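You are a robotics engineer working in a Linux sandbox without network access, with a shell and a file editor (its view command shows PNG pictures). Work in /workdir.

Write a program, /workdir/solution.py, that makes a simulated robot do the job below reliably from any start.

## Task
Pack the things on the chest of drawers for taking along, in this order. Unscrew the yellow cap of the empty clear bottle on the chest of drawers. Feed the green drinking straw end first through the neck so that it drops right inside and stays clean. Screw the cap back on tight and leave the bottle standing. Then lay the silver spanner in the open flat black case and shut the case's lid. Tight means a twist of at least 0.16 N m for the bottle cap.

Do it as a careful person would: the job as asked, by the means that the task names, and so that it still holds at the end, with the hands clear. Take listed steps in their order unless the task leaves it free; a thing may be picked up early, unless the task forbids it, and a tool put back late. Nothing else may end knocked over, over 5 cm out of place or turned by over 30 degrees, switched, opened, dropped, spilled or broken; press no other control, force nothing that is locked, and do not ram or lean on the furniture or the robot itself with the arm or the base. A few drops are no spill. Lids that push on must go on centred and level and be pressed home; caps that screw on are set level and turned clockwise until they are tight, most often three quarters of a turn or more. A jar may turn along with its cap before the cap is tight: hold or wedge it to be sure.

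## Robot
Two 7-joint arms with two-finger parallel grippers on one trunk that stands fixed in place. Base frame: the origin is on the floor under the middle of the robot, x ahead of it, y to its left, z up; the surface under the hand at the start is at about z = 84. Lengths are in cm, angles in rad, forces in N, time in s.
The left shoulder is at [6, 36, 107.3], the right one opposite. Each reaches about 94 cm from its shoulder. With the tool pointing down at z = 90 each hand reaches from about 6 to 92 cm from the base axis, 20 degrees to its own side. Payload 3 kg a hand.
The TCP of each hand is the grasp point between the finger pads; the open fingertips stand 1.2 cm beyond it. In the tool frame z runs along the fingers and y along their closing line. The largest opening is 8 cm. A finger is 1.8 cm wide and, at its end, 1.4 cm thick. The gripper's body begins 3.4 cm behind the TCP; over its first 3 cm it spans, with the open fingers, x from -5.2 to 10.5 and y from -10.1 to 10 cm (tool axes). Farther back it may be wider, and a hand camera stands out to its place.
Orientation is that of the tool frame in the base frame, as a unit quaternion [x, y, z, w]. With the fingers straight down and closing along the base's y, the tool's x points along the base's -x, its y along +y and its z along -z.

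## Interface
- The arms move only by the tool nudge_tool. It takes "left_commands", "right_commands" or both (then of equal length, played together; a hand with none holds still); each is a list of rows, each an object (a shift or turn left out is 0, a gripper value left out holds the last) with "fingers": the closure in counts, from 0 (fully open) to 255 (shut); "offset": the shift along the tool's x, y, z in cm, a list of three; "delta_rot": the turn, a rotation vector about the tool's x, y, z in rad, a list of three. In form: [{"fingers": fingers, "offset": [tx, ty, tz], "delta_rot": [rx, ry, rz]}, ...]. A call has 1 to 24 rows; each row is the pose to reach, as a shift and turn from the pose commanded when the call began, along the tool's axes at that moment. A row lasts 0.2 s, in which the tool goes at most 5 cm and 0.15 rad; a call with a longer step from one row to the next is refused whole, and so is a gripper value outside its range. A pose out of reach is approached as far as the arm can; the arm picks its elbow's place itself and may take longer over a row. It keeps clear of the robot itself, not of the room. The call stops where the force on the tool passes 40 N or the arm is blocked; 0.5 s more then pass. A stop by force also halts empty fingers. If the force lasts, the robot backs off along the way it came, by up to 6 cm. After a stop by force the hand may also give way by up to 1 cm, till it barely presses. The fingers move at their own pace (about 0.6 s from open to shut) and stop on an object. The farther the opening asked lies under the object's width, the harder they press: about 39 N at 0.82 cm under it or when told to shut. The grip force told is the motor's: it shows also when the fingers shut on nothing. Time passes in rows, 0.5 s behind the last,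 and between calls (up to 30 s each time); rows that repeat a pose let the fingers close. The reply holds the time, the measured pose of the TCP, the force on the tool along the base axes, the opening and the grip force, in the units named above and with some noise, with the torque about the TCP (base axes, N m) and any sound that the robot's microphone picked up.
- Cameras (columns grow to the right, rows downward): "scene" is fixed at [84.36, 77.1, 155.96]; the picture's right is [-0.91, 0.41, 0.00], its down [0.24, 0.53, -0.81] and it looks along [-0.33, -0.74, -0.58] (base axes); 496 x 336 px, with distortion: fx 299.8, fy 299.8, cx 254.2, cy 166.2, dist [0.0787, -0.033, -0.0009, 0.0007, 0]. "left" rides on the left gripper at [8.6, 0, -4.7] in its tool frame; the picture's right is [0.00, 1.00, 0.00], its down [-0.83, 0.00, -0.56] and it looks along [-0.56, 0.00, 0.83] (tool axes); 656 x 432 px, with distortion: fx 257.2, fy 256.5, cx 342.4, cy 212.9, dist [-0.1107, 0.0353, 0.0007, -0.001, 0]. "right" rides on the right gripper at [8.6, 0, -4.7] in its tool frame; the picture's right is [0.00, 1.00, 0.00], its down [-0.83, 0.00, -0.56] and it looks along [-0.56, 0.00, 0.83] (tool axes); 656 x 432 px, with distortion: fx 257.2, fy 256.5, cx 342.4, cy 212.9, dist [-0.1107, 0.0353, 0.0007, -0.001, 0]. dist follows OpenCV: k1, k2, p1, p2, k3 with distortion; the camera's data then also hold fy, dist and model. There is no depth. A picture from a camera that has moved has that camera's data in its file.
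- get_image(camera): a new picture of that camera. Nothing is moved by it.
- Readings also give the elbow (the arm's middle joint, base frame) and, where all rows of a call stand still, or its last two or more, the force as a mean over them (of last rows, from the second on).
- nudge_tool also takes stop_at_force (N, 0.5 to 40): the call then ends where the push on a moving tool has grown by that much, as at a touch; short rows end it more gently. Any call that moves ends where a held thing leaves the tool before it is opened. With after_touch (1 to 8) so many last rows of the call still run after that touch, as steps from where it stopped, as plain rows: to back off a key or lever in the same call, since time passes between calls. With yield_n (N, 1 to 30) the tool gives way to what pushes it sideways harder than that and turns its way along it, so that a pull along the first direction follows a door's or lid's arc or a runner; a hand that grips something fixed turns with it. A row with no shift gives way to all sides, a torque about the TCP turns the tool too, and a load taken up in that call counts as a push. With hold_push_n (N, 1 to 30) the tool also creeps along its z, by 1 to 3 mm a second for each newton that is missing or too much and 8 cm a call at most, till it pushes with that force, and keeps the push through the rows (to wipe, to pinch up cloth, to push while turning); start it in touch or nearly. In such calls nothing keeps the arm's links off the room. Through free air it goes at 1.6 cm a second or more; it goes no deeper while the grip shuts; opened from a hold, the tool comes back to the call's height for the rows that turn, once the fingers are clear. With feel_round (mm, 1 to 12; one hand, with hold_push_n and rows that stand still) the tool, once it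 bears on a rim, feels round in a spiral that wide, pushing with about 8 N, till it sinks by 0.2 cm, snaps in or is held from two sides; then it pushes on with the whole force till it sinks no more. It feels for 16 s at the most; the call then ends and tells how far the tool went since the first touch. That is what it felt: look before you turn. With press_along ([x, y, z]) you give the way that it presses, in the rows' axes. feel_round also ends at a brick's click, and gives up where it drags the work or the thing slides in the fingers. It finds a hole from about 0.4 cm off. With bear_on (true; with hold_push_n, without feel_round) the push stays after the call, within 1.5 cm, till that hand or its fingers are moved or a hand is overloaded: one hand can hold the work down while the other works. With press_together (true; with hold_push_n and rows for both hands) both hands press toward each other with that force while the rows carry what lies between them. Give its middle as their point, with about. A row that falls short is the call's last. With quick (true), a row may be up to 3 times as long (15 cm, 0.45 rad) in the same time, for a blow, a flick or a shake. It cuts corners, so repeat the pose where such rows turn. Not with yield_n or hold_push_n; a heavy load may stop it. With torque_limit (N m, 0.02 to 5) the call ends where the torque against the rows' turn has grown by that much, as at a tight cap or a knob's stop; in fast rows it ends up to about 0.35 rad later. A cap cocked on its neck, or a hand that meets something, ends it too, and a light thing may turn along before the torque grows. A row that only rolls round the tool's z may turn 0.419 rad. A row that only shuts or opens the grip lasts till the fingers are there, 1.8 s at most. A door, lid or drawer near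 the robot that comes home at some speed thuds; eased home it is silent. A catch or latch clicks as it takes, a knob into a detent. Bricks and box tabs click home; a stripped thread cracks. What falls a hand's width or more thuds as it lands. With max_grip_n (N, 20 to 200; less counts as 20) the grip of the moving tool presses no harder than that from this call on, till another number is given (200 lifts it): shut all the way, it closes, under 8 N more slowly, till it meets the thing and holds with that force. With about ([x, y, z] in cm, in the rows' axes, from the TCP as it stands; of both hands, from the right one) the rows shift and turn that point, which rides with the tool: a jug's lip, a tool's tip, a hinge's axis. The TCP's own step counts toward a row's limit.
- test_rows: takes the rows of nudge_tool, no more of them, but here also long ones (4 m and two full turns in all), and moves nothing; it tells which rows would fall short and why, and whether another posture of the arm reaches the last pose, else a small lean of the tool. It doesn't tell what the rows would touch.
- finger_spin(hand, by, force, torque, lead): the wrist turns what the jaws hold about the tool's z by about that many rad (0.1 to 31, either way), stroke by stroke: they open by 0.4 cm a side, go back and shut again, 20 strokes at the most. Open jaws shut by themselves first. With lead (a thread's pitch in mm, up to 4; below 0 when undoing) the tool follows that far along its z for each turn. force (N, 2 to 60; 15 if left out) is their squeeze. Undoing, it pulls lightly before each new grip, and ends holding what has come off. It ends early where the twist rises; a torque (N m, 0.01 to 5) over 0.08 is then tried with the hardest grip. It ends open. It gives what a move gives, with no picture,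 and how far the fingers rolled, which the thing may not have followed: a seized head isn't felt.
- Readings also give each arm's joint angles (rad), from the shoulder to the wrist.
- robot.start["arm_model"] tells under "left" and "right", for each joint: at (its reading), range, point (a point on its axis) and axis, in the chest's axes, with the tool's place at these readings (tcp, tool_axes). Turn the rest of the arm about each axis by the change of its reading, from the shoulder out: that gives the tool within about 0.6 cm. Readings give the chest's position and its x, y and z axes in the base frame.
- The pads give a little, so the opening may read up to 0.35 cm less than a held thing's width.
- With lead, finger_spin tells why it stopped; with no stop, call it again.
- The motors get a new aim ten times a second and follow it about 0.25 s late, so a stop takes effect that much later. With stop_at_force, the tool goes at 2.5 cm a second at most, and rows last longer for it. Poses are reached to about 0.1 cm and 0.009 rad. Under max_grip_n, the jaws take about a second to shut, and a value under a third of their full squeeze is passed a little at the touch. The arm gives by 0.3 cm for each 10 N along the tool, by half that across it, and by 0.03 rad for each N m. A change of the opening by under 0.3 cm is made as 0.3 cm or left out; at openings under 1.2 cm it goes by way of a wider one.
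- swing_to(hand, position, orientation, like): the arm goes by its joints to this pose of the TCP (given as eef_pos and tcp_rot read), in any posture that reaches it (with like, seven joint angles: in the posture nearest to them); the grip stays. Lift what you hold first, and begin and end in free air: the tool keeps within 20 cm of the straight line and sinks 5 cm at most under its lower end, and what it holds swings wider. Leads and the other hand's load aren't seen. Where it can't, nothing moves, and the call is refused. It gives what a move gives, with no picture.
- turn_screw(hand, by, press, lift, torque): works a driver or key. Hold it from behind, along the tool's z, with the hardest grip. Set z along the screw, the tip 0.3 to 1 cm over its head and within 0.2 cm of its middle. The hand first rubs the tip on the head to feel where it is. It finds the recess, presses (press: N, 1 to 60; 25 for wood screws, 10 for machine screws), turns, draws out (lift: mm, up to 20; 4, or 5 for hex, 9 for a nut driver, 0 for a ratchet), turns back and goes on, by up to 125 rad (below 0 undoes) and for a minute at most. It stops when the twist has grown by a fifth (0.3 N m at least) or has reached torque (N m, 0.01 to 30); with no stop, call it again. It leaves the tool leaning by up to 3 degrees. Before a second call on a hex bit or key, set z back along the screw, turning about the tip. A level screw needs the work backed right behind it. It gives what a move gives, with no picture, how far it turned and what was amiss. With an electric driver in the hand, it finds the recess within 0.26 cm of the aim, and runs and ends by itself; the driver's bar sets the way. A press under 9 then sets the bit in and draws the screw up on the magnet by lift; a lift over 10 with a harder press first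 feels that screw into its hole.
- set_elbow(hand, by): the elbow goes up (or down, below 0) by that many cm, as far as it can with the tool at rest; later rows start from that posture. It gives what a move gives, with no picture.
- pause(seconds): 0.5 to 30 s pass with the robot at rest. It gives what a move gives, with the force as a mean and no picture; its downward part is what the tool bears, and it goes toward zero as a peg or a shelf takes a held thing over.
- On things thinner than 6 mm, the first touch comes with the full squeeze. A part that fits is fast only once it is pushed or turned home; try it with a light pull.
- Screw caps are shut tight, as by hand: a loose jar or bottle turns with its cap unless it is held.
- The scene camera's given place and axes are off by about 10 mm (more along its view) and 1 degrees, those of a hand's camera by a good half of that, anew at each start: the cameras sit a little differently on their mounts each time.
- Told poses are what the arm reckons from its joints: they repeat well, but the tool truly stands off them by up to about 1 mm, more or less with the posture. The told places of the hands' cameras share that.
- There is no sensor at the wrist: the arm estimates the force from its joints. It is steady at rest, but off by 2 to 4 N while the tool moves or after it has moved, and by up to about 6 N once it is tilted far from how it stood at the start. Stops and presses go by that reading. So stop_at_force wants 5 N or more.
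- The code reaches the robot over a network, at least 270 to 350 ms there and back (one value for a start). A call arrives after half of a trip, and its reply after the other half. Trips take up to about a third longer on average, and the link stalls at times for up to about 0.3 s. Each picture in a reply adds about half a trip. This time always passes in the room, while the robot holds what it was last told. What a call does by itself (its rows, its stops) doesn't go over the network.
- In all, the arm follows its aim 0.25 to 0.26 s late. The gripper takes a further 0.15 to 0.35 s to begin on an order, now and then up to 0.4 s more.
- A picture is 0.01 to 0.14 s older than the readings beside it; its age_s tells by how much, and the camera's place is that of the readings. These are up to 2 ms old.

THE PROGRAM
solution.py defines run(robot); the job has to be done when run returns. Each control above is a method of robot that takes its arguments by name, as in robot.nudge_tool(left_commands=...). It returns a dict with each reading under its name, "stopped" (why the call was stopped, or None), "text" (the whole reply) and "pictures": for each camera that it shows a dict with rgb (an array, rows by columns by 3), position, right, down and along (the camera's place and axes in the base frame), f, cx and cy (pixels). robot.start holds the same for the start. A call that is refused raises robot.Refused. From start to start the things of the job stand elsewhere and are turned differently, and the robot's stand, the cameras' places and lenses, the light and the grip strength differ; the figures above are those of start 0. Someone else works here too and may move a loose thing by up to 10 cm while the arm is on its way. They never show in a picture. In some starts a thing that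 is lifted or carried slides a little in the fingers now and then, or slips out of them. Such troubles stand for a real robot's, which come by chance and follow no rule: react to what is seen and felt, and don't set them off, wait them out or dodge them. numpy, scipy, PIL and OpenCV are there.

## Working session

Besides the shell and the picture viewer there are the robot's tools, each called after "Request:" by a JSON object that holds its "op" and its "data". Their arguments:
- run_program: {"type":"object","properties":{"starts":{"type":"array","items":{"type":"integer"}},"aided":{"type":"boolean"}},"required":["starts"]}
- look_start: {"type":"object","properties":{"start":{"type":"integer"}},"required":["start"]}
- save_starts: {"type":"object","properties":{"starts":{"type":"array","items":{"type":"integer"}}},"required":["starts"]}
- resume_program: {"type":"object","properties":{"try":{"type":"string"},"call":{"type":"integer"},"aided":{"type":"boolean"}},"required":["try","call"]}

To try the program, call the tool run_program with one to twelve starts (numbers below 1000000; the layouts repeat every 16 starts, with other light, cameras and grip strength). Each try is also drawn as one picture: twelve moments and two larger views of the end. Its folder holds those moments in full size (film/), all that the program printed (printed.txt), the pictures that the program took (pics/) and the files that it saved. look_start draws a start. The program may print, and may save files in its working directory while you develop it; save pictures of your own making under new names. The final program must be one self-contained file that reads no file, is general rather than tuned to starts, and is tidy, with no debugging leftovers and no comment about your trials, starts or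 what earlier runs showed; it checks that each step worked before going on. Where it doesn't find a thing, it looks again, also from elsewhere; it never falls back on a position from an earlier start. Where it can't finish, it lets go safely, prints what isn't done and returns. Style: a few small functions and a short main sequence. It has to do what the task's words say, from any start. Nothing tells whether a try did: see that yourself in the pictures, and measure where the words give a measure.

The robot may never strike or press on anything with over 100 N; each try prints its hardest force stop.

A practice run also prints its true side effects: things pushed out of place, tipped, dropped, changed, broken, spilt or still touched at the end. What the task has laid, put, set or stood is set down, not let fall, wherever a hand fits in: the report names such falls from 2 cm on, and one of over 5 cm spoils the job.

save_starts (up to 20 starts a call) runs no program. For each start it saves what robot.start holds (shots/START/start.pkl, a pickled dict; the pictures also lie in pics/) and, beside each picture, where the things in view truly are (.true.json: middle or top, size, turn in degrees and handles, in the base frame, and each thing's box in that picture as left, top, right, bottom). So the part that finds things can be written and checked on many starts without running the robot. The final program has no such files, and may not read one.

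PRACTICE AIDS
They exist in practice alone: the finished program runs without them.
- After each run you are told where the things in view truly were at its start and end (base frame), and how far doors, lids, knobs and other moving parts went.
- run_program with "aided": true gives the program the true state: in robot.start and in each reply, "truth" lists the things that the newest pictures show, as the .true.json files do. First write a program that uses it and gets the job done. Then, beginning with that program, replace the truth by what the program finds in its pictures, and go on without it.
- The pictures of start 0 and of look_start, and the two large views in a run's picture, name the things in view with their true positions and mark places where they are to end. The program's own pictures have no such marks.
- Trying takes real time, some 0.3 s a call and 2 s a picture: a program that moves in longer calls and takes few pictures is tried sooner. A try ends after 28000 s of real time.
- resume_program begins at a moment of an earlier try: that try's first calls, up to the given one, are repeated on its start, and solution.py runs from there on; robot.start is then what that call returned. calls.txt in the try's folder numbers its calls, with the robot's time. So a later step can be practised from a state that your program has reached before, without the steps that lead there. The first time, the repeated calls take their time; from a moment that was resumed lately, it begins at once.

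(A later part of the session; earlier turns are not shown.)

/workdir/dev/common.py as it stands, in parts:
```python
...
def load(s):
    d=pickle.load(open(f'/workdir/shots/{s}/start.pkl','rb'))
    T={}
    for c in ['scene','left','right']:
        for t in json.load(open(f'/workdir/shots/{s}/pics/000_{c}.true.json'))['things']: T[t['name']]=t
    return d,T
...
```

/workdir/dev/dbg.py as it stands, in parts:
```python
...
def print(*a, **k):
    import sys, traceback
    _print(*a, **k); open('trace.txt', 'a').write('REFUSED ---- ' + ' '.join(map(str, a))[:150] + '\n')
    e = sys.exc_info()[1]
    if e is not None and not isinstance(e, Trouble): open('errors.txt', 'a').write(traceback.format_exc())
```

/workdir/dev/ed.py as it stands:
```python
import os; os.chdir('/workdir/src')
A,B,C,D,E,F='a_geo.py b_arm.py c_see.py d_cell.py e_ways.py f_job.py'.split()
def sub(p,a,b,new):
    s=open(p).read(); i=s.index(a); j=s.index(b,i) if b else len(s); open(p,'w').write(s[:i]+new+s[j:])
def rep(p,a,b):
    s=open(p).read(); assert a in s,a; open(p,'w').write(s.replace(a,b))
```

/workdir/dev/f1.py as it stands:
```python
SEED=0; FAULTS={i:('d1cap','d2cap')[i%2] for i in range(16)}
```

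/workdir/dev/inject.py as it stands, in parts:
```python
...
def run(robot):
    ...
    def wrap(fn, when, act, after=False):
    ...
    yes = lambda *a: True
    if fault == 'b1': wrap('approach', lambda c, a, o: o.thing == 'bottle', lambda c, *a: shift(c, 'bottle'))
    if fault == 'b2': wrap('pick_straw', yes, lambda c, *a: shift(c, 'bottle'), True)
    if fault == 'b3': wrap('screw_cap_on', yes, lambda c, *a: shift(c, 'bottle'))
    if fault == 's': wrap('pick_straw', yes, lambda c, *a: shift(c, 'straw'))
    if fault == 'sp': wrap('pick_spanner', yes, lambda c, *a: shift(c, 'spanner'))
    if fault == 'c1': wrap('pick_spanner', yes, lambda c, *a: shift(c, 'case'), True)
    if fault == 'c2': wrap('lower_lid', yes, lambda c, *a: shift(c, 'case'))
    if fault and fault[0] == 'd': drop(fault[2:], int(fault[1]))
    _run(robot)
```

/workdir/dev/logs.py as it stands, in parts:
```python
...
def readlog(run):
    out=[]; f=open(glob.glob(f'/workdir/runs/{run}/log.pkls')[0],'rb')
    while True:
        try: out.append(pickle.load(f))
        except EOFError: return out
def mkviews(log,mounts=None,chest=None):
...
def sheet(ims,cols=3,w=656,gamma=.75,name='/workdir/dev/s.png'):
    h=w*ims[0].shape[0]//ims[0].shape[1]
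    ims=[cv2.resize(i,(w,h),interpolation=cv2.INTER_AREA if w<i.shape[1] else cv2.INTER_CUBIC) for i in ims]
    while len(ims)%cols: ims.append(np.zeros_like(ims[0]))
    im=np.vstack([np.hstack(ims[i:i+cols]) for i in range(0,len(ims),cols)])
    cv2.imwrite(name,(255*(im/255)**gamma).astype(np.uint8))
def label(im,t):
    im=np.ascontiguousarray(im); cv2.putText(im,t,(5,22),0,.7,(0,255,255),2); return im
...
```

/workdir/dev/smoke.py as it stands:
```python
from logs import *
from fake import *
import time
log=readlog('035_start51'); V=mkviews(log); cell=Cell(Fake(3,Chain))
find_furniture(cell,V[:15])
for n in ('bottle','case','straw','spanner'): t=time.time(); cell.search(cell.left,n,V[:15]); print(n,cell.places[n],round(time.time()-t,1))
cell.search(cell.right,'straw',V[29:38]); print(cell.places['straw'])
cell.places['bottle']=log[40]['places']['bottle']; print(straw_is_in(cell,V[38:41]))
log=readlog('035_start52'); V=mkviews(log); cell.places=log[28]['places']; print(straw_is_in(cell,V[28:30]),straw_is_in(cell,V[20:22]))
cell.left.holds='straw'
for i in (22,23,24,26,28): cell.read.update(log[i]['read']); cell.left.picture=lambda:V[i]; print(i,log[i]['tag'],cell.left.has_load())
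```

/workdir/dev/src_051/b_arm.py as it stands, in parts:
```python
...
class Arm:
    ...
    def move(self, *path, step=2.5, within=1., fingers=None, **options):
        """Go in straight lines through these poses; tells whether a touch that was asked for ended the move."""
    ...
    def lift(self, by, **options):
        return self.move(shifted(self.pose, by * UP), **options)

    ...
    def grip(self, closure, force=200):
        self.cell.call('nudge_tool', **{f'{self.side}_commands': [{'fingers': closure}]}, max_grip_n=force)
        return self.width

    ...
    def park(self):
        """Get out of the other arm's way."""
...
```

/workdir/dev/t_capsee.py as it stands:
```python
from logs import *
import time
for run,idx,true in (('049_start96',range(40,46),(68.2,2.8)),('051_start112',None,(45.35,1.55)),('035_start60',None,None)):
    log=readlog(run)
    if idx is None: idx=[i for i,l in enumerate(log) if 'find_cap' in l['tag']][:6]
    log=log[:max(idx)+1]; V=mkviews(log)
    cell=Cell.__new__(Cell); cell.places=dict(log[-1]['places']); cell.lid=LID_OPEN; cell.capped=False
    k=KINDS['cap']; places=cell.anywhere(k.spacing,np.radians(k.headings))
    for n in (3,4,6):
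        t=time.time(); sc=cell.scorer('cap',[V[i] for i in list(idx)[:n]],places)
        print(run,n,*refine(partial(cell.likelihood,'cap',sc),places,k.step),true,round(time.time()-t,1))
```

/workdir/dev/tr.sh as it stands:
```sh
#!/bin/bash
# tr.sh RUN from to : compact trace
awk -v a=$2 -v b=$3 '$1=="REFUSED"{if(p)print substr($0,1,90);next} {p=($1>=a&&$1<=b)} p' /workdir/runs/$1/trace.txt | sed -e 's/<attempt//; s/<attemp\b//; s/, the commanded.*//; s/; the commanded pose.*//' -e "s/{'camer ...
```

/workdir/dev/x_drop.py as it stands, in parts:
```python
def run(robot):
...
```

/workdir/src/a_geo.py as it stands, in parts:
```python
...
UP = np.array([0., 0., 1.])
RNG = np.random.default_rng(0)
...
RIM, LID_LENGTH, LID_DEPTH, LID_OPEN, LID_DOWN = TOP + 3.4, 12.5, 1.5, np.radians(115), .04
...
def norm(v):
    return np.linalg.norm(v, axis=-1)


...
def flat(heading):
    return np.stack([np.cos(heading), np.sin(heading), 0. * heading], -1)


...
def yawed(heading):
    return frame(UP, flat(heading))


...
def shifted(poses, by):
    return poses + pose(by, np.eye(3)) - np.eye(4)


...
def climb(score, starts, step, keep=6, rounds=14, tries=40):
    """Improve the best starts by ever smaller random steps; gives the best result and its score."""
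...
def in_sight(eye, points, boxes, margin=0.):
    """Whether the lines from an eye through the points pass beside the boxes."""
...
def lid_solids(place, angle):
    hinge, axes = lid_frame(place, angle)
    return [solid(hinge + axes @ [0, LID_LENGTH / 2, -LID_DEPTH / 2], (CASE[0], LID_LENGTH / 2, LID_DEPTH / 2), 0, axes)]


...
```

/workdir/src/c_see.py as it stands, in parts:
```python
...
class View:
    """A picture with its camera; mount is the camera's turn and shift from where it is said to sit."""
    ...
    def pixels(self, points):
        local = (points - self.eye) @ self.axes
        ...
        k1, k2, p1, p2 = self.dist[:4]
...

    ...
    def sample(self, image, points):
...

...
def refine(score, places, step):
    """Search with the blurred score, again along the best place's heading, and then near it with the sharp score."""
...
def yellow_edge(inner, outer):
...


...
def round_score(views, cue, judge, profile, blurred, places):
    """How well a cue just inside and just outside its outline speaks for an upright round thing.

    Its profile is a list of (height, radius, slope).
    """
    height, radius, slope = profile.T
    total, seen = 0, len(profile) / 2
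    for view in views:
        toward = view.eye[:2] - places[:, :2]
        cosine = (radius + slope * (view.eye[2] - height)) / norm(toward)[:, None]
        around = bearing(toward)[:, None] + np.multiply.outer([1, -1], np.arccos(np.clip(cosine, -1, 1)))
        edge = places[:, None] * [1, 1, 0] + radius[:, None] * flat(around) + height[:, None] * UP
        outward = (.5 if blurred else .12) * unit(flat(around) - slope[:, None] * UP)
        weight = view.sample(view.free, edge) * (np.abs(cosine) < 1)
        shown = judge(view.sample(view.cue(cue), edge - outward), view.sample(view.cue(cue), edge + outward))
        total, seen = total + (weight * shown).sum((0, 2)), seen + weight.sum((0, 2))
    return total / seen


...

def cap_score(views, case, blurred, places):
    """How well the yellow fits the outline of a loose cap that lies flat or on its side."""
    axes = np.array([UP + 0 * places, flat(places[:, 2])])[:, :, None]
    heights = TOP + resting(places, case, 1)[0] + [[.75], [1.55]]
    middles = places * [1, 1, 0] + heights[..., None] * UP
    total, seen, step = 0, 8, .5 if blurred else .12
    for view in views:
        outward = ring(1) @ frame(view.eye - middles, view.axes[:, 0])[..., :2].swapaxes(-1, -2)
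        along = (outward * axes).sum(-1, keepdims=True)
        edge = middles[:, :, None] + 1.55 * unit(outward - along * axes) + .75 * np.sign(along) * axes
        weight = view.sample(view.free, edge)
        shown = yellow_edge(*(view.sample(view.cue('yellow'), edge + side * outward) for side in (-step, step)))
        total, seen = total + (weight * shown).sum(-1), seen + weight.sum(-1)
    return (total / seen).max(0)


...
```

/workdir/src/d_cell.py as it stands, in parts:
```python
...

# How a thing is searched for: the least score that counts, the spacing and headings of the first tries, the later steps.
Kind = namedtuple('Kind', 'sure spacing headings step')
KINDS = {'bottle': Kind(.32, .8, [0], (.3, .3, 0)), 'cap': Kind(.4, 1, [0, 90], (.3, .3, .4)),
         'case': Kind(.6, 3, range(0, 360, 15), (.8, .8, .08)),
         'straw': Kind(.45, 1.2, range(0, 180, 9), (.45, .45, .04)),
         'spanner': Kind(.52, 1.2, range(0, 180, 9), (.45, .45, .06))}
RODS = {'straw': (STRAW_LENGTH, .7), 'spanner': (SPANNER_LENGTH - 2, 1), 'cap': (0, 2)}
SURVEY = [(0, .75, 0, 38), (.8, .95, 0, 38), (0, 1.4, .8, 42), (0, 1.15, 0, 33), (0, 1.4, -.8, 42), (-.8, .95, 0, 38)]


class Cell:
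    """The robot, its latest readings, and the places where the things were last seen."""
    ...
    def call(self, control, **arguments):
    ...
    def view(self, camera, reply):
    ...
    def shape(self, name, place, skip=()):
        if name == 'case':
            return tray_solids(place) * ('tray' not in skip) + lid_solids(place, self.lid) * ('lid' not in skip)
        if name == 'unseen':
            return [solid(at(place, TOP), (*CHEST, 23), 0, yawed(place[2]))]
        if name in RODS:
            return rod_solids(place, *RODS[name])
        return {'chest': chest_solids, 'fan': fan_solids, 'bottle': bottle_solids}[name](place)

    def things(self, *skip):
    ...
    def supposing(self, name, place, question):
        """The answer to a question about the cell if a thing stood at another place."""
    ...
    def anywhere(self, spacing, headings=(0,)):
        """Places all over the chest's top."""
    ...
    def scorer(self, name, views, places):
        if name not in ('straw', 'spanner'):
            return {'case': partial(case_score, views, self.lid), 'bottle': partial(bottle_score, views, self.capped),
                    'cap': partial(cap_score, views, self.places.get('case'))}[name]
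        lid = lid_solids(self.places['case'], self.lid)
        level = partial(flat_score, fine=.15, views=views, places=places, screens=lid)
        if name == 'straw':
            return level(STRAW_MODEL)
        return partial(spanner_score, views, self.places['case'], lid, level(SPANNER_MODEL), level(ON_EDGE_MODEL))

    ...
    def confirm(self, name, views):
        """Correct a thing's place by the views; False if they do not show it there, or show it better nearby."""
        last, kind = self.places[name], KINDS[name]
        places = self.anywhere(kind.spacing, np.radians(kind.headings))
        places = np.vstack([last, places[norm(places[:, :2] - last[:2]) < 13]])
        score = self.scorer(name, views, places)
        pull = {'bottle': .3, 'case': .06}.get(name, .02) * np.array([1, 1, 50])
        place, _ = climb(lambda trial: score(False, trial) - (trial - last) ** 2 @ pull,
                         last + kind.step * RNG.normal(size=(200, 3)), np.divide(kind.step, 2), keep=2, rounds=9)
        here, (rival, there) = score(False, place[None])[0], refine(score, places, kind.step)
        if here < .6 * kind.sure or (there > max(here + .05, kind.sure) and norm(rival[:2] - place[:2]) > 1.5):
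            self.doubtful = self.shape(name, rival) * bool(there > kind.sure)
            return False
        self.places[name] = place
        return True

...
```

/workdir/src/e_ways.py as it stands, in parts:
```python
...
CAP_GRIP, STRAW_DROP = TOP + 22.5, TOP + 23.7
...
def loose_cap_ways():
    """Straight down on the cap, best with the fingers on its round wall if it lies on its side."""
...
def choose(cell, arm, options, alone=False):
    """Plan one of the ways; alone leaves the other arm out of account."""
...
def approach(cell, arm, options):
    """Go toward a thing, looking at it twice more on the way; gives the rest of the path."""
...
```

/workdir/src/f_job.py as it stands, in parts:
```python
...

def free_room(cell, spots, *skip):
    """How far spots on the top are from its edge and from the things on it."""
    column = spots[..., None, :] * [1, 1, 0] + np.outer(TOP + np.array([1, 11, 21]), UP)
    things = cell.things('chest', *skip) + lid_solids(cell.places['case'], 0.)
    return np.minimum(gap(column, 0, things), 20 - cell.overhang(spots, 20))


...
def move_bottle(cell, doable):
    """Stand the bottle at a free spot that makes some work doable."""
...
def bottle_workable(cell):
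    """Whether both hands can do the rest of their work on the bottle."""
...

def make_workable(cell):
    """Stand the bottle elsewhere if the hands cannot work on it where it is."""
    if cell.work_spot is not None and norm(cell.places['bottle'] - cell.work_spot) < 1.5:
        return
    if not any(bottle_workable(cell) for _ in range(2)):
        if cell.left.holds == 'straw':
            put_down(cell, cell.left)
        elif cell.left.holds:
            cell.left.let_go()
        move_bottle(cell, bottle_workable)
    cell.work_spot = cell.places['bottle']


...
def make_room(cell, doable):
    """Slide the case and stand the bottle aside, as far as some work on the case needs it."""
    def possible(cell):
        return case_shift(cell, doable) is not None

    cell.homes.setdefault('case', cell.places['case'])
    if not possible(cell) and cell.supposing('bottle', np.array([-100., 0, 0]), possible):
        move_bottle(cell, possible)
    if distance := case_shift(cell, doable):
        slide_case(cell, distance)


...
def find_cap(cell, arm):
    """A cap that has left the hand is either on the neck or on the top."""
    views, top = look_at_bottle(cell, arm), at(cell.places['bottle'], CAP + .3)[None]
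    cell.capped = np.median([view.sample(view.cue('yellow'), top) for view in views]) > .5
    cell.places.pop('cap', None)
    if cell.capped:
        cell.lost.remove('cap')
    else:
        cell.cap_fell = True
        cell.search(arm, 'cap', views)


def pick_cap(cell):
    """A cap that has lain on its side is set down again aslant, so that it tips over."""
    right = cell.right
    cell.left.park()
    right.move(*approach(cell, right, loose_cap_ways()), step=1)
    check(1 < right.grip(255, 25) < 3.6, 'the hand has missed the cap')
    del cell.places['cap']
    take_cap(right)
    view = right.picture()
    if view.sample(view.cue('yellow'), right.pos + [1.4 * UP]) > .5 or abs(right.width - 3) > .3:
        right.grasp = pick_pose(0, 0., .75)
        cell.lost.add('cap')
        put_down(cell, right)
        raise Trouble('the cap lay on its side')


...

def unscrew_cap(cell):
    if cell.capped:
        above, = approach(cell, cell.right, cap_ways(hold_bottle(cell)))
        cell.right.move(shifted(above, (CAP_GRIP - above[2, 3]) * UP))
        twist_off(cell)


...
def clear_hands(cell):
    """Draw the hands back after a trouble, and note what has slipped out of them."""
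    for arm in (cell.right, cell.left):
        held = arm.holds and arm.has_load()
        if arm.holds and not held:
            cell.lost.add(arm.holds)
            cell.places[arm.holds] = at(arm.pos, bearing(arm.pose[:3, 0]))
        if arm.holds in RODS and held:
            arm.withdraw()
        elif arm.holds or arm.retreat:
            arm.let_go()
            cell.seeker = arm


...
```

```bash
cd /workdir/dev; cat > t_close2.py <<'EOF'
from logs import *
from multiprocessing import Pool
import os
def one(run):
    log=readlog(run); idx=[i for i,l in enumerate(log) if l['tag'].startswith('look_again<approach<lay_spanner')][:2]
    if not idx: return []
    V=mkviews(log[:max(idx)+1]); out=[]
    rng=np.random.default_rng(int(run.split('start')[1]))
    for d in (0,0,0,0,2.5,4,6,8,10):
      shift=d*flat(rng.uniform(0,6.3))+[0,0,bool(d)*rng.normal()*.15]; row=[d]
      for i in idx:
        cell=Cell.__new__(Cell); cell.places=dict(log[i]['places']); cell.lid=LID_OPEN; cell.capped=True
        last,kind=cell.places['case']+shift,KINDS['case']
        places=cell.anywhere(kind.spacing,np.radians(kind.headings)); places=np.vstack([last,places[norm(places[:,:2]-last[:2])<13]])
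        score=cell.scorer('case',[V[i]],places); pull=.06*np.array([1,1,50])
        place,_=climb(lambda t: score(False,t)-(t-last)**2@pull,last+kind.step*RNG.normal(size=(200,3)),np.divide(kind.step,2),keep=2,rounds=9)
        here,(rival,there)=score(False,place[None])[0],refine(score,places,kind.step)
        row+=[here,there,norm(rival[:2]-place[:2])]
      out.append(row+list((shift@yawed(last[2]))[:2]))
    return out
runs=sorted(os.path.basename(os.path.dirname(f)) for p in sys.argv[1:] for f in glob.glob(f'/workdir/runs/{p}*/log.pkls'))
with Pool(6) as p: R=np.array(sum(p.map(one,runs),[]))
np.save('close.npy',R)
for m in (.05,.08,.12,.16,.2):
    al=np.zeros(len(R),bool)
    for k in (1,4): al|=(R[:,k]<.36)|((R[:,k+1]>np.maximum(R[:,k]+m,.6))&(R[:,k+2]>1.5))
    print(m,[(d,round(al[R[:,0]==d].mean(),2)) for d in (0,2.5,4,6,8,10)])
print(R[(R[:,0]>3)&~al])
EOF
python t_close2.py 049 051 054 037_start75
```

```text
0.05 [(0, np.float64(0.02)), (2.5, np.float64(0.65)), (4, np.float64(0.92)), (6, np.float64(0.77)), (8, np.float64(0.88)), (10, np.float64(0.88))]
0.08 [(0, np.float64(0.0)), (2.5, np.float64(0.65)), (4, np.float64(0.92)), (6, np.float64(0.77)), (8, np.float64(0.88)), (10, np.float64(0.88))]
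0.12 [(0, np.float64(0.0)), (2.5, np.float64(0.62)), (4, np.float64(0.92)), (6, np.float64(0.77)), (8, np.float64(0.88)), (10, np.float64(0.88))]
0.16 [(0, np.float64(0.0)), (2.5, np.float64(0.5)), (4, np.float64(0.85)), (6, np.float64(0.77)), (8, np.float64(0.88)), (10, np.float64(0.88))]
0.2 [(0, np.float64(0.0)), (2.5, np.float64(0.46)), (4, np.float64(0.85)), (6, np.float64(0.69)), (8, np.float64(0.88)), (10, np.float64(0.88))]
[[ 6.    0.47  0.54  3.46  0.5   0.54  3.2  -4.94 -3.41]
 [ 4.    0.49  0.59 11.5   0.5   0.59 12.25 -3.84  1.11]
 [ 6.    0.51  0.55  4.49  0.49  0.53 10.51 -3.14 -5.11]
 [ 6.    0.51  0.54  6.6   0.39  0.51  6.75 -1.32  5.85]
 [ 8.    0.38  0.53  5.05  0.39  0.51 10.37 -2.7   7.53]
 [ 6.    0.43  0.62  5.57  0.48  0.6  11.55 -0.77 -5.95]
 [ 6.    0.4   0.54  6.13  0.42  0.53  7.18  4.25 -4.23]
 [10.    0.42  0.58  9.48  0.4   0.55  8.18 -9.99  0.35]
 [ 4.    0.52  0.67  2.99  0.56  0.72  3.47 -0.22 -3.99]
 [ 6.    0.39  0.56  6.48  0.36  0.48 10.26  1.84 -5.71]
 [ 8.    0.38  0.6   5.28  0.37  0.54  3.78 -2.75  7.51]
 [10.    0.39  0.6  12.79  0.37  0.54 11.99 -8.86  4.64]
 [ 4.    0.41  0.58  1.97  0.4   0.56  3.62  4.    0.12]
 [ 6.    0.47  0.63  5.96  0.46  0.52  7.87  0.81  5.95]
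 [ 8.    0.38  0.58  5.57  0.48  0.54  5.26 -7.87 -1.44]
 [ 4.    0.59  0.73  4.24  0.58  0.72  4.13 -3.1  -2.53]
 [10.    0.4   0.57  8.17  0.39  0.59  7.52 -9.14  4.05]
 [ 6.    0.57  0.62 10.54  0.58  0.63  5.06  1.26  5.87]]
```

```bash
cd /workdir/runs; grep -L INJECT 0[2-5]*/printed.txt | xargs grep -H "has moved" | cut -c1-100; ls -d 0[2-5]* | wc -l; cd ../dev; python - <<'EOF'
import numpy as np
R=np.load('close.npy')
for lo in (.36,.42,.45):
  for s in (.6,.54,.5):
    for m in (.08,.12):
        al=np.zeros(len(R),bool)
        for k in (1,4): al|=(R[:,k]<lo)|((R[:,k+1]>np.maximum(R[:,k]+m,s))&(R[:,k+2]>1.5))
        print(lo,s,m,[float(round(al[R[:,0]==d].mean(),2)) for d in (0,2.5,4,6,8,10)])
EOF
```

```text
021_start33/printed.txt:put_case_back: the case has moved
021_start41/printed.txt:put_case_back: the case has moved
024_start42/printed.txt:    check(norm(change[:2]) < 1.5 and abs(np.sin(change[2])) < .15, f'the {na
024_start42/printed.txt:<run_path>.Trouble: the bottle has moved
033_start19/printed.txt:put_bottle_back: the bottle has moved
033_start42/printed.txt:feed_straw: the bottle has moved
033_start43/printed.txt:put_bottle_back: the bottle has moved
033_start46/printed.txt:latch_lid: the case has moved
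049_start97/printed.txt:lay_spanner: the spanner has moved
051_start105/printed.txt:lay_spanner: the spanner has moved
051_start113/printed.txt:lay_spanner: the spanner has moved
204
0.36 0.6 0.08 [0.0, 0.65, 0.92, 0.77, 0.88, 0.88]
0.36 0.6 0.12 [0.0, 0.62, 0.92, 0.77, 0.88, 0.88]
0.36 0.54 0.08 [0.01, 0.73, 1.0, 0.81, 0.96, 1.0]
0.36 0.54 0.12 [0.0, 0.69, 0.96, 0.81, 0.96, 1.0]
0.36 0.5 0.08 [0.02, 0.77, 1.0, 0.88, 1.0, 1.0]
0.36 0.5 0.12 [0.0, 0.69, 0.96, 0.88, 1.0, 1.0]
0.42 0.6 0.08 [0.0, 0.77, 0.96, 0.88, 1.0, 1.0]
0.42 0.6 0.12 [0.0, 0.73, 0.96, 0.88, 1.0, 1.0]
0.42 0.54 0.08 [0.01, 0.77, 1.0, 0.88, 1.0, 1.0]
0.42 0.54 0.12 [0.0, 0.73, 0.96, 0.88, 1.0, 1.0]
0.42 0.5 0.08 [0.02, 0.77, 1.0, 0.88, 1.0, 1.0]
0.42 0.5 0.12 [0.0, 0.73, 0.96, 0.88, 1.0, 1.0]
0.45 0.6 0.08 [0.01, 0.77, 0.96, 0.88, 1.0, 1.0]
0.45 0.6 0.12 [0.01, 0.73, 0.96, 0.88, 1.0, 1.0]
0.45 0.54 0.08 [0.02, 0.77, 1.0, 0.88, 1.0, 1.0]
0.45 0.54 0.12 [0.01, 0.73, 0.96, 0.88, 1.0, 1.0]
0.45 0.5 0.08 [0.02, 0.77, 1.0, 0.88, 1.0, 1.0]
0.45 0.5 0.12 [0.01, 0.73, 0.96, 0.88, 1.0, 1.0]
```

```bash
cd /workdir/dev; cat > t1.py <<'EOF'
from logs import *
ims=[]
for run,pick in (('054_start0',(0,4)),('054_start2',(0,4)),('054_start5',(3,12)),('054_start1',(0,1)),('054_start8',(3,))):
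    log=readlog(run); idx=[i for i,l in enumerate(log) if 'find_cap' in l['tag']]
    t=[l['truth'].get('bottle cap') for l in log][idx[-1] if run!='054_start1' else idx[2]]
    print(run,len(idx),t['centre'],t['tilt'],t['t'],log[-1]['places'].get('cap'))
    for k in pick:
        i=idx[k]; im=log[i]['pic']['rgb'][:,:,::-1].copy(); v=View(log[i]['pic'],log[i]['mount'],log[i]['balls'])
        cv2.circle(im,tuple(int(x) for x in v.pixels(np.array(t['centre']))),25,(0,0,255),1)
        ims.append(label(im,f'{run} {i}'))
sheet(ims,3,560)
EOF
python t1.py
```

```text
054_start0 21 [59.3, 2.1, 84.7] 180 196.4 [59.24  2.07 -0.94]
054_start2 34 [74.7, -8.8, 106.0] 0 98.6 [93.06  4.78 -1.23]
054_start5 63 [60.3, -20.6, 85.1] 180 517.7 None
054_start1 18 [58.4, 5.8, 106.4] 0 269.2 None
054_start8 12 [65.8, -15.9, 85.1] 180 303.9 None
```

View /workdir/dev/s.png

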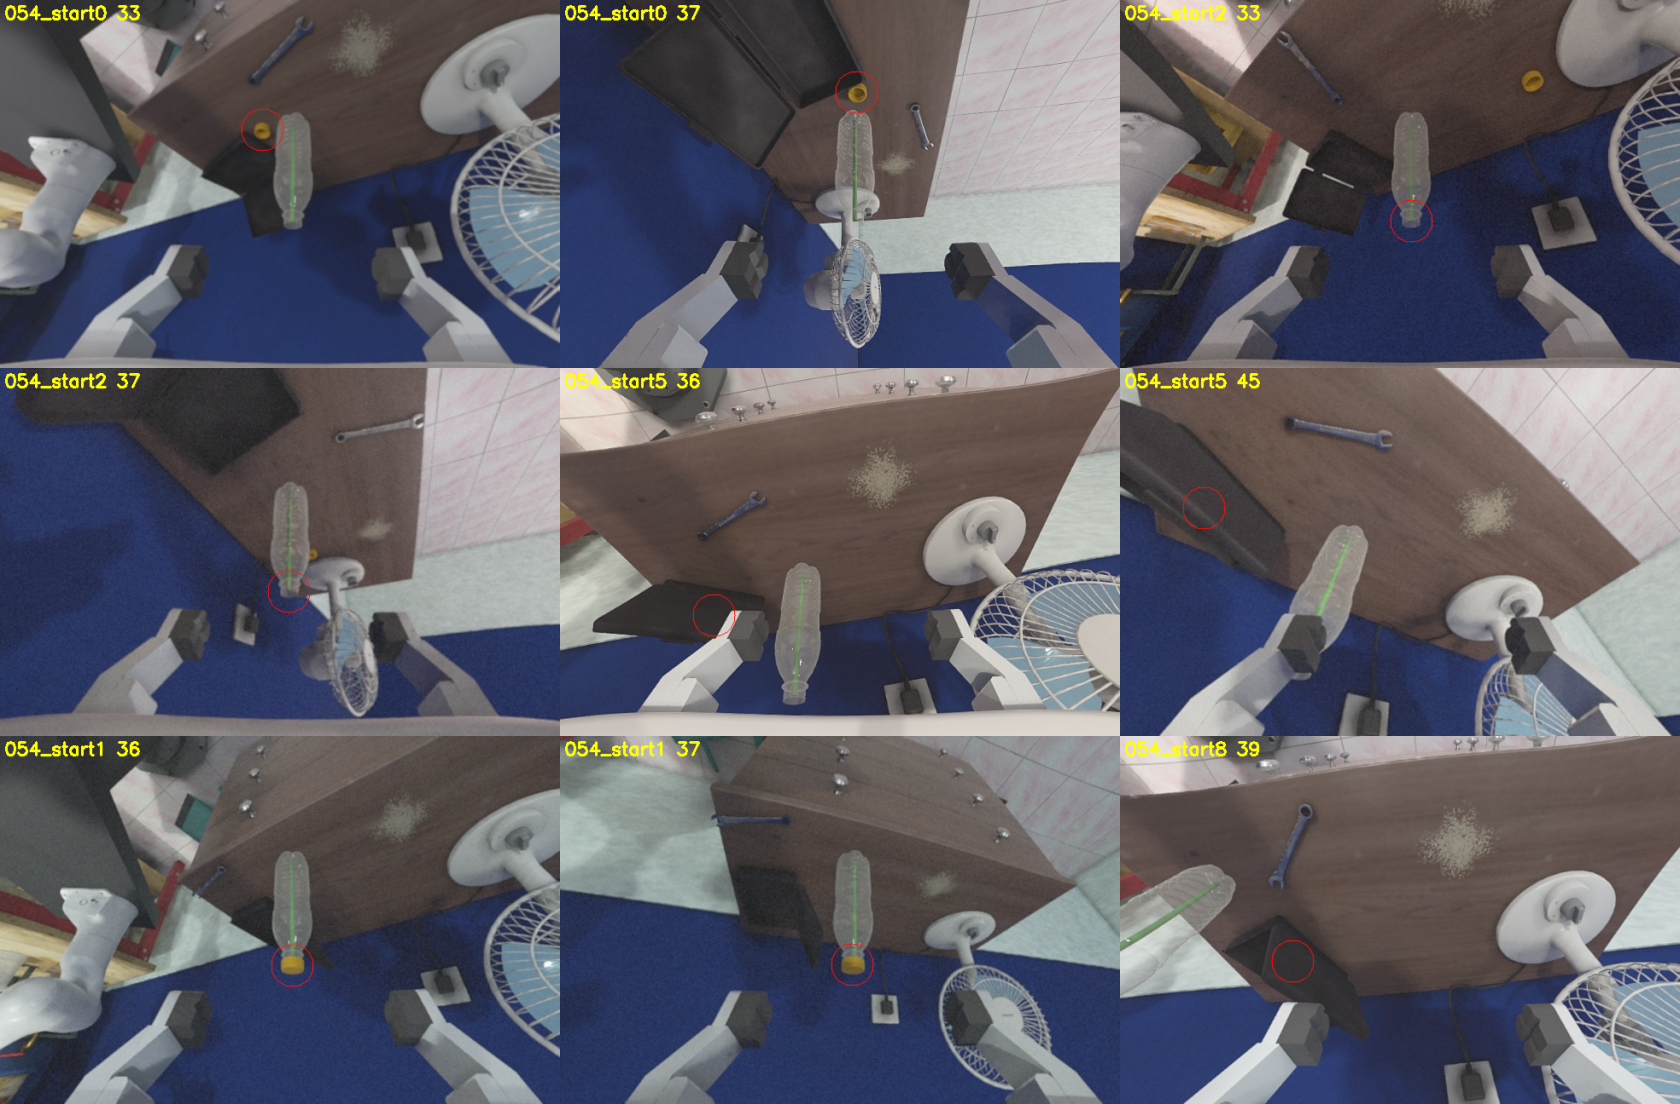

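```bash
cd /workdir/dev; grep -n "def in_sight" -A14 ../src/a_geo.py; cat > e1.py <<'EOF'
from ed import *
sub(D,"# How a thing is searched for","RODS =",'''# How a thing is searched for: the least score that counts, the spacing and headings of the first tries, the later steps.
# A second look is drawn to the known place by pull, and doubts it where another place scores over rival and by lead more.
Kind = namedtuple('Kind', 'sure spacing headings step pull rival lead')
KINDS = {'bottle': Kind(.32, .8, [0], (.3, .3, 0), .3, .32, .05),
         'cap': Kind(.25, 1, [0, 90], (.3, .3, .4), .02, .4, .05),
         'case': Kind(.6, 3, range(0, 360, 15), (.8, .8, .08), .06, .5, .12),
         'straw': Kind(.45, 1.2, range(0, 180, 9), (.45, .45, .04), .02, .45, .05),
         'spanner': Kind(.52, 1.2, range(0, 180, 9), (.45, .45, .06), .02, .52, .05)}
''')
rep(D,'''        score = self.scorer(name, views, places)
        pull = {'bottle': .3, 'case': .06}.get(name, .02) * np.array([1, 1, 50])
''','''        score, pull = self.scorer(name, views, places), kind.pull * np.array([1, 1, 50])
''')
rep(D,"there > max(here + .05, kind.sure)","there > max(here + kind.lead, kind.rival)")
sub(D,"        if name not in ('straw', 'spanner'):\n            return {'case'","        level = partial",'''        if name == 'case':
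            return partial(case_score, views, self.lid)
        if name == 'bottle':
            return partial(bottle_score, views, self.capped)
        lid = lid_solids(self.places['case'], self.lid)
        if name == 'cap':
            return partial(cap_score, views, self.places['case'], lid)
''')
rep(C,"def cap_score(views, case, blurred, places):","def cap_score(views, case, lid, blurred, places):")
rep(C,'''        weight = view.sample(view.free, edge)
        shown = yellow_edge(*(''','''        weight = view.sample(view.free, edge) * in_sight(view.eye, middles, lid)[..., None]
        shown = yellow_edge(*(''')
rep(F,'''    cell.left.park()
    right.move(*approach(cell, right, loose_cap_ways()), step=1)''','''    if not cap_reachable(cell) and cell.supposing('bottle', AWAY, cap_reachable):
        move_bottle(cell, lambda cell: cap_reachable(cell) and bottle_workable(cell))
    cell.left.park()
    right.move(*approach(cell, right, loose_cap_ways()), step=1)''')
rep(F,"def pick_cap(cell):",'''def cap_reachable(cell):
    return choose(cell, cell.right, loose_cap_ways(), alone=True)


def pick_cap(cell):''')
rep(F,"np.array([-100., 0, 0])","AWAY")
rep(F,"def free_room(","AWAY = np.array([-100., 0, 0])\n\n\ndef free_room(")
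rep(F,'''def unscrew_cap(cell):
''','''def unscrew_cap(cell):
    """A cap that has fallen back on the neck is first run a little way on."""
''')
rep(F,'''        cell.right.move(shifted(above, (CAP_GRIP - above[2, 3]) * UP))
''','''        cell.right.move(shifted(above, (CAP_GRIP + .4 * cell.cap_fell - above[2, 3]) * UP))
        if cell.cap_fell:
            cell.call('finger_spin', hand='right', by=2.5, force=25, lead=3, torque=.3)
''')
rep(F,'''    cell.places.pop('cap', None)
    if cell.capped:
        cell.lost.remove('cap')
    else:
        cell.cap_fell = True
''','''    cell.places.pop('cap', None)
    if cell.capped:
        cell.lost.remove('cap')
    else:
''')
rep(F,'''            cell.lost.add(arm.holds)
''','''            cell.lost.add(arm.holds)
            cell.cap_fell |= arm.holds == 'cap'
''')
rep(F,'''        return
    make_workable(cell)
    headings =''','''        return
    unscrew_cap(cell)
    make_workable(cell)
    headings =''')
EOF
python e1.py; ./tr.sh 054_start1 118 150 230 | grep -v "picture\|swing"; grep -c . ../runs/054_start1/trace.txt; grep "spin<" ../runs/054_start1/trace.txt | cut -c1-330
```

```text
140:def in_sight(eye, points, boxes, margin=0.):
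141-    """Whether the lines from an eye through the points pass beside the boxes."""
142-    beside = True
143-    for centre, half, _, axes in boxes:
144-        start, way = (eye - centre) @ axes, (points - eye) @ axes + 1e-9
145-        spread = (half + margin) / np.abs(way)
146-        beside = beside & ((-start / way - spread).max(-1) > (-start / way + spread).min(-1))
147-    return beside
148-
149-
150-def chest_solids(place):
151-    """The chest, the wall behind it and the hooks high on that wall."""
152-    axes = yawed(place[2])
153-    wall = at(place, 0) + (CHEST[0] + 2) * axes[:, 0]
154-    return [solid(at(place, TOP / 2), (*CHEST, TOP / 2), 0, axes),
122 t279.2 move<approach<hold_bottle<unscrew_cap<screw_cap_on L  [61.44,16.85,100.97] F[-1.7,1.8,1.9] w8.0 g0.0 
124 t281.4 move<approach<hold_bottle<unscrew_cap<screw_cap_on L  [60.02,11.92,98.49] F[-0.8,2.5,0.3] w8.0 g0.1 
126 t283.5 move<hold_bottle<unscrew_cap<screw_cap_on L  [58.54,6.24,98.03] F[-0.8,2.0,0.3] w8.0 g0.0 
127 t286.6 grip<hold_bottle<unscrew_cap<screw_cap_on L {max_grip_n: 30} [58.55,6.27,98.04] F[-0.7,1.8,0.1] w5.5 g25.4 
129 t291.2 move<approach<unscrew_cap<screw_cap_on R  [58.39,5.79,113.01] F[-0.1,0.3,1.5] w7.96 g0.1 
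131 t293.1 move<approach<unscrew_cap<screw_cap_on R  [58.6,5.7,110.55] F[2.1,-0.7,1.8] w7.96 g0.0 
133 t295.2 move<unscrew_cap<screw_cap_on R  [58.59,5.79,106.49] F[0.5,0.0,2.5] w7.96 g0.0 
134 t310.1 spin<twist_off<unscrew_cap<screw_cap_on R {by: -12,force: 30,lead: -3} [58.63,5.83,106.54] F[0.9,-0.4,2.2] w4.8 g0.1 {stopped: it turns too hard,or the strokes slip,at about 1.05 N m,fingers rolled: -0.367,strokes: 2}
REFUSED ---- screw_cap_on: the cap has not come off (it turns too hard,or the strokes sli
135 t311.6 grip<let_go<clear_hands<recover R [58.63,5.83,106.54] F[0.9,-0.3,2.1] w8.0 g0.1 
136 t313.6 move<withdraw<let_go<clear_hands<recover R  [58.6,5.62,113.03] F[1.0,-0.5,0.4] w8.0 g0.1 
137 t315.3 grip<let_go<clear_hands<recover L [58.53,6.26,98.03] F[-1.2,0.5,0.6] w8.0 g0.1 
138 t317.4 move<withdraw<let_go<clear_hands<recover L  [61.3,16.86,101.0] F[-1.8,-0.4,0.1] w8.0 g0.0 
147 t338.6 move<approach<hold_bottle<unscrew_cap<screw_cap_on L  [52.95,15.63,101.0] F[-1.9,-1.5,0.9] w8.0 g0.1 
149 t341.5 move<approach<hold_bottle<unscrew_cap<screw_cap_on L  [55.08,11.23,98.47] F[-1.9,0.0,0.3] w8.0 g0.1 
277
63 t169.6 spin<twist_off<unscrew_cap<attempt R {'by': -12, 'force': 30, 'lead': -3} [58.36, 5.73, 107.39] F[0.6, -0.1, 1.9] w3.0 g25.2 {'stopped': 'it has come off its thread and is still held', 'fingers rolled': -6.824, 'strokes': 4}
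134 t310.1 spin<twist_off<unscrew_cap<screw_cap_on<attempt R {'by': -12, 'force': 30, 'lead': -3} [58.63, 5.83, 106.54] F[0.9, -0.4, 2.2] w4.8 g0.1 {'stopped': 'it turns too hard, or the strokes slip, at about 1.05 N m', 'fingers rolled': -0.367, 'strokes': 2}
159 t368.6 spin<twist_off<unscrew_cap<screw_cap_on<attempt R {'by': -12, 'force': 30, 'lead': -3} [58.41, 5.81, 106.51] F[-0.2, -0.1, 2.3] w4.8 g0.1 {'stopped': 'it turns too hard, or the strokes slip, at about 1.03 N m', 'fingers rolled': -0.367, 'strokes': 2}
184 t436.1 spin<twist_off<unscrew_cap<screw_cap_on<attempt R {'by': -12, 'force': 30, 'lead': -3} [58.49, 5.79, 106.6] F[1.0, 0.9, 0.8] w4.8 g0.0 {'stopped': 'it turns too hard, or the strokes slip, at about 1.13 N m', 'fingers rolled': -0.977, 'strokes': 3}
209 t494.1 spin<twist_off<unscrew_cap<screw_cap_on<attempt R {'by': -12, 'force': 30, 'lead': -3} [58.53, 5.63, 106.47] F[0.9, 0.6, 0.7] w4.8 g0.1 {'stopped': 'it turns too hard, or the strokes slip, at about 1.09 N m', 'fingers rolled': -0.122, 'strokes': 2}
235 t562.5 spin<twist_off<unscrew_cap<screw_cap_on<attempt R {'by': -12, 'force': 30, 'lead': -3} [58.42, 5.77, 106.54] F[-0.3, -0.2, 1.4] w4.8 g0.0 {'stopped': 'it turns too hard, or the strokes slip, at about 1.09 N m', 'fingers rolled': -0.716, 'strokes': 3}
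261 t639.5 spin<twist_off<unscrew_cap<screw_cap_on<attempt R {'by': -12, 'force': 30, 'lead': -3} [58.08, 4.7, 107.63] F[0.8, 0.6, 0.4] w2.57 g42.5 {'stopped': 'it has come off its thread and is still held', 'fingers rolled': -4.904, 'strokes': 5}
```

```bash
cd /workdir/dev; python - <<'EOF'
s=open('inject.py').read()
s=s.replace("    if fault and fault[0] == 'd'","""    def on_neck(c, above):
        c.right.move(above); c.right.lift(-.7); c.right.grip(100); h, c.right.holds = c.right.holds, None; c.right.lift(3); c.right.grip(255); c.right.holds = h; print('INJECT on neck'); c.right.lift(.3)
    if fault == 'ncap': wrap('seat_cap', yes, on_neck)
    if fault == 'ncap0': wrap('watch_neck', yes, lambda c: on_neck(c, shifted(c.right.pose, (108 - c.right.pos[2]) * UP)))
    if fault and fault[0] == 'd'""")
open('inject.py','w').write(s)
EOF
python smoke.py | tail -12 | head -7; python t_capsee.py; cd ..; echo "SEED=0; FAULTS={0:'d1cap',5:'d2cap',4:'ncap',9:'ncap0',12:'d1cap',15:'d1cap'}" > dev/f1.py && dev/build.sh dev/dbg.py dev/xlay.py dev/inject.py dev/f1.py
```

```text
bottle [58.62 11.53  0.  ] 2.6
case [67.91 -9.47  0.62] 6.9
straw [77.56 20.93  0.79] 1.8
spanner [44.4  -3.89  1.03] 8.2
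[73.33 14.93  1.15]
False
True False
049_start96 3 [68.17  2.84 -0.32] 0.2638212740421295 (68.2, 2.8) 0.4
049_start96 4 [68.19  2.84 -0.32] 0.2051345258951187 (68.2, 2.8) 0.5
049_start96 6 [68.14  2.88  0.57] 0.1376248449087143 (68.2, 2.8) 0.7
051_start112 3 [45.38  1.57  0.37] 0.676873505115509 (45.35, 1.55) 0.4
051_start112 4 [45.38  1.57  0.02] 0.6768592596054077 (45.35, 1.55) 0.4
051_start112 6 [45.38  1.57 -1.29] 0.6768247485160828 (45.35, 1.55) 0.4
035_start60 3 [40.95 -9.18  0.  ] 0.0 None 0.4
035_start60 4 [40.36 -9.18  0.  ] 0.0 None 0.5
035_start60 6 [35.9  -9.18  0.  ] 0.0 None 0.7
1824 solution.py
```

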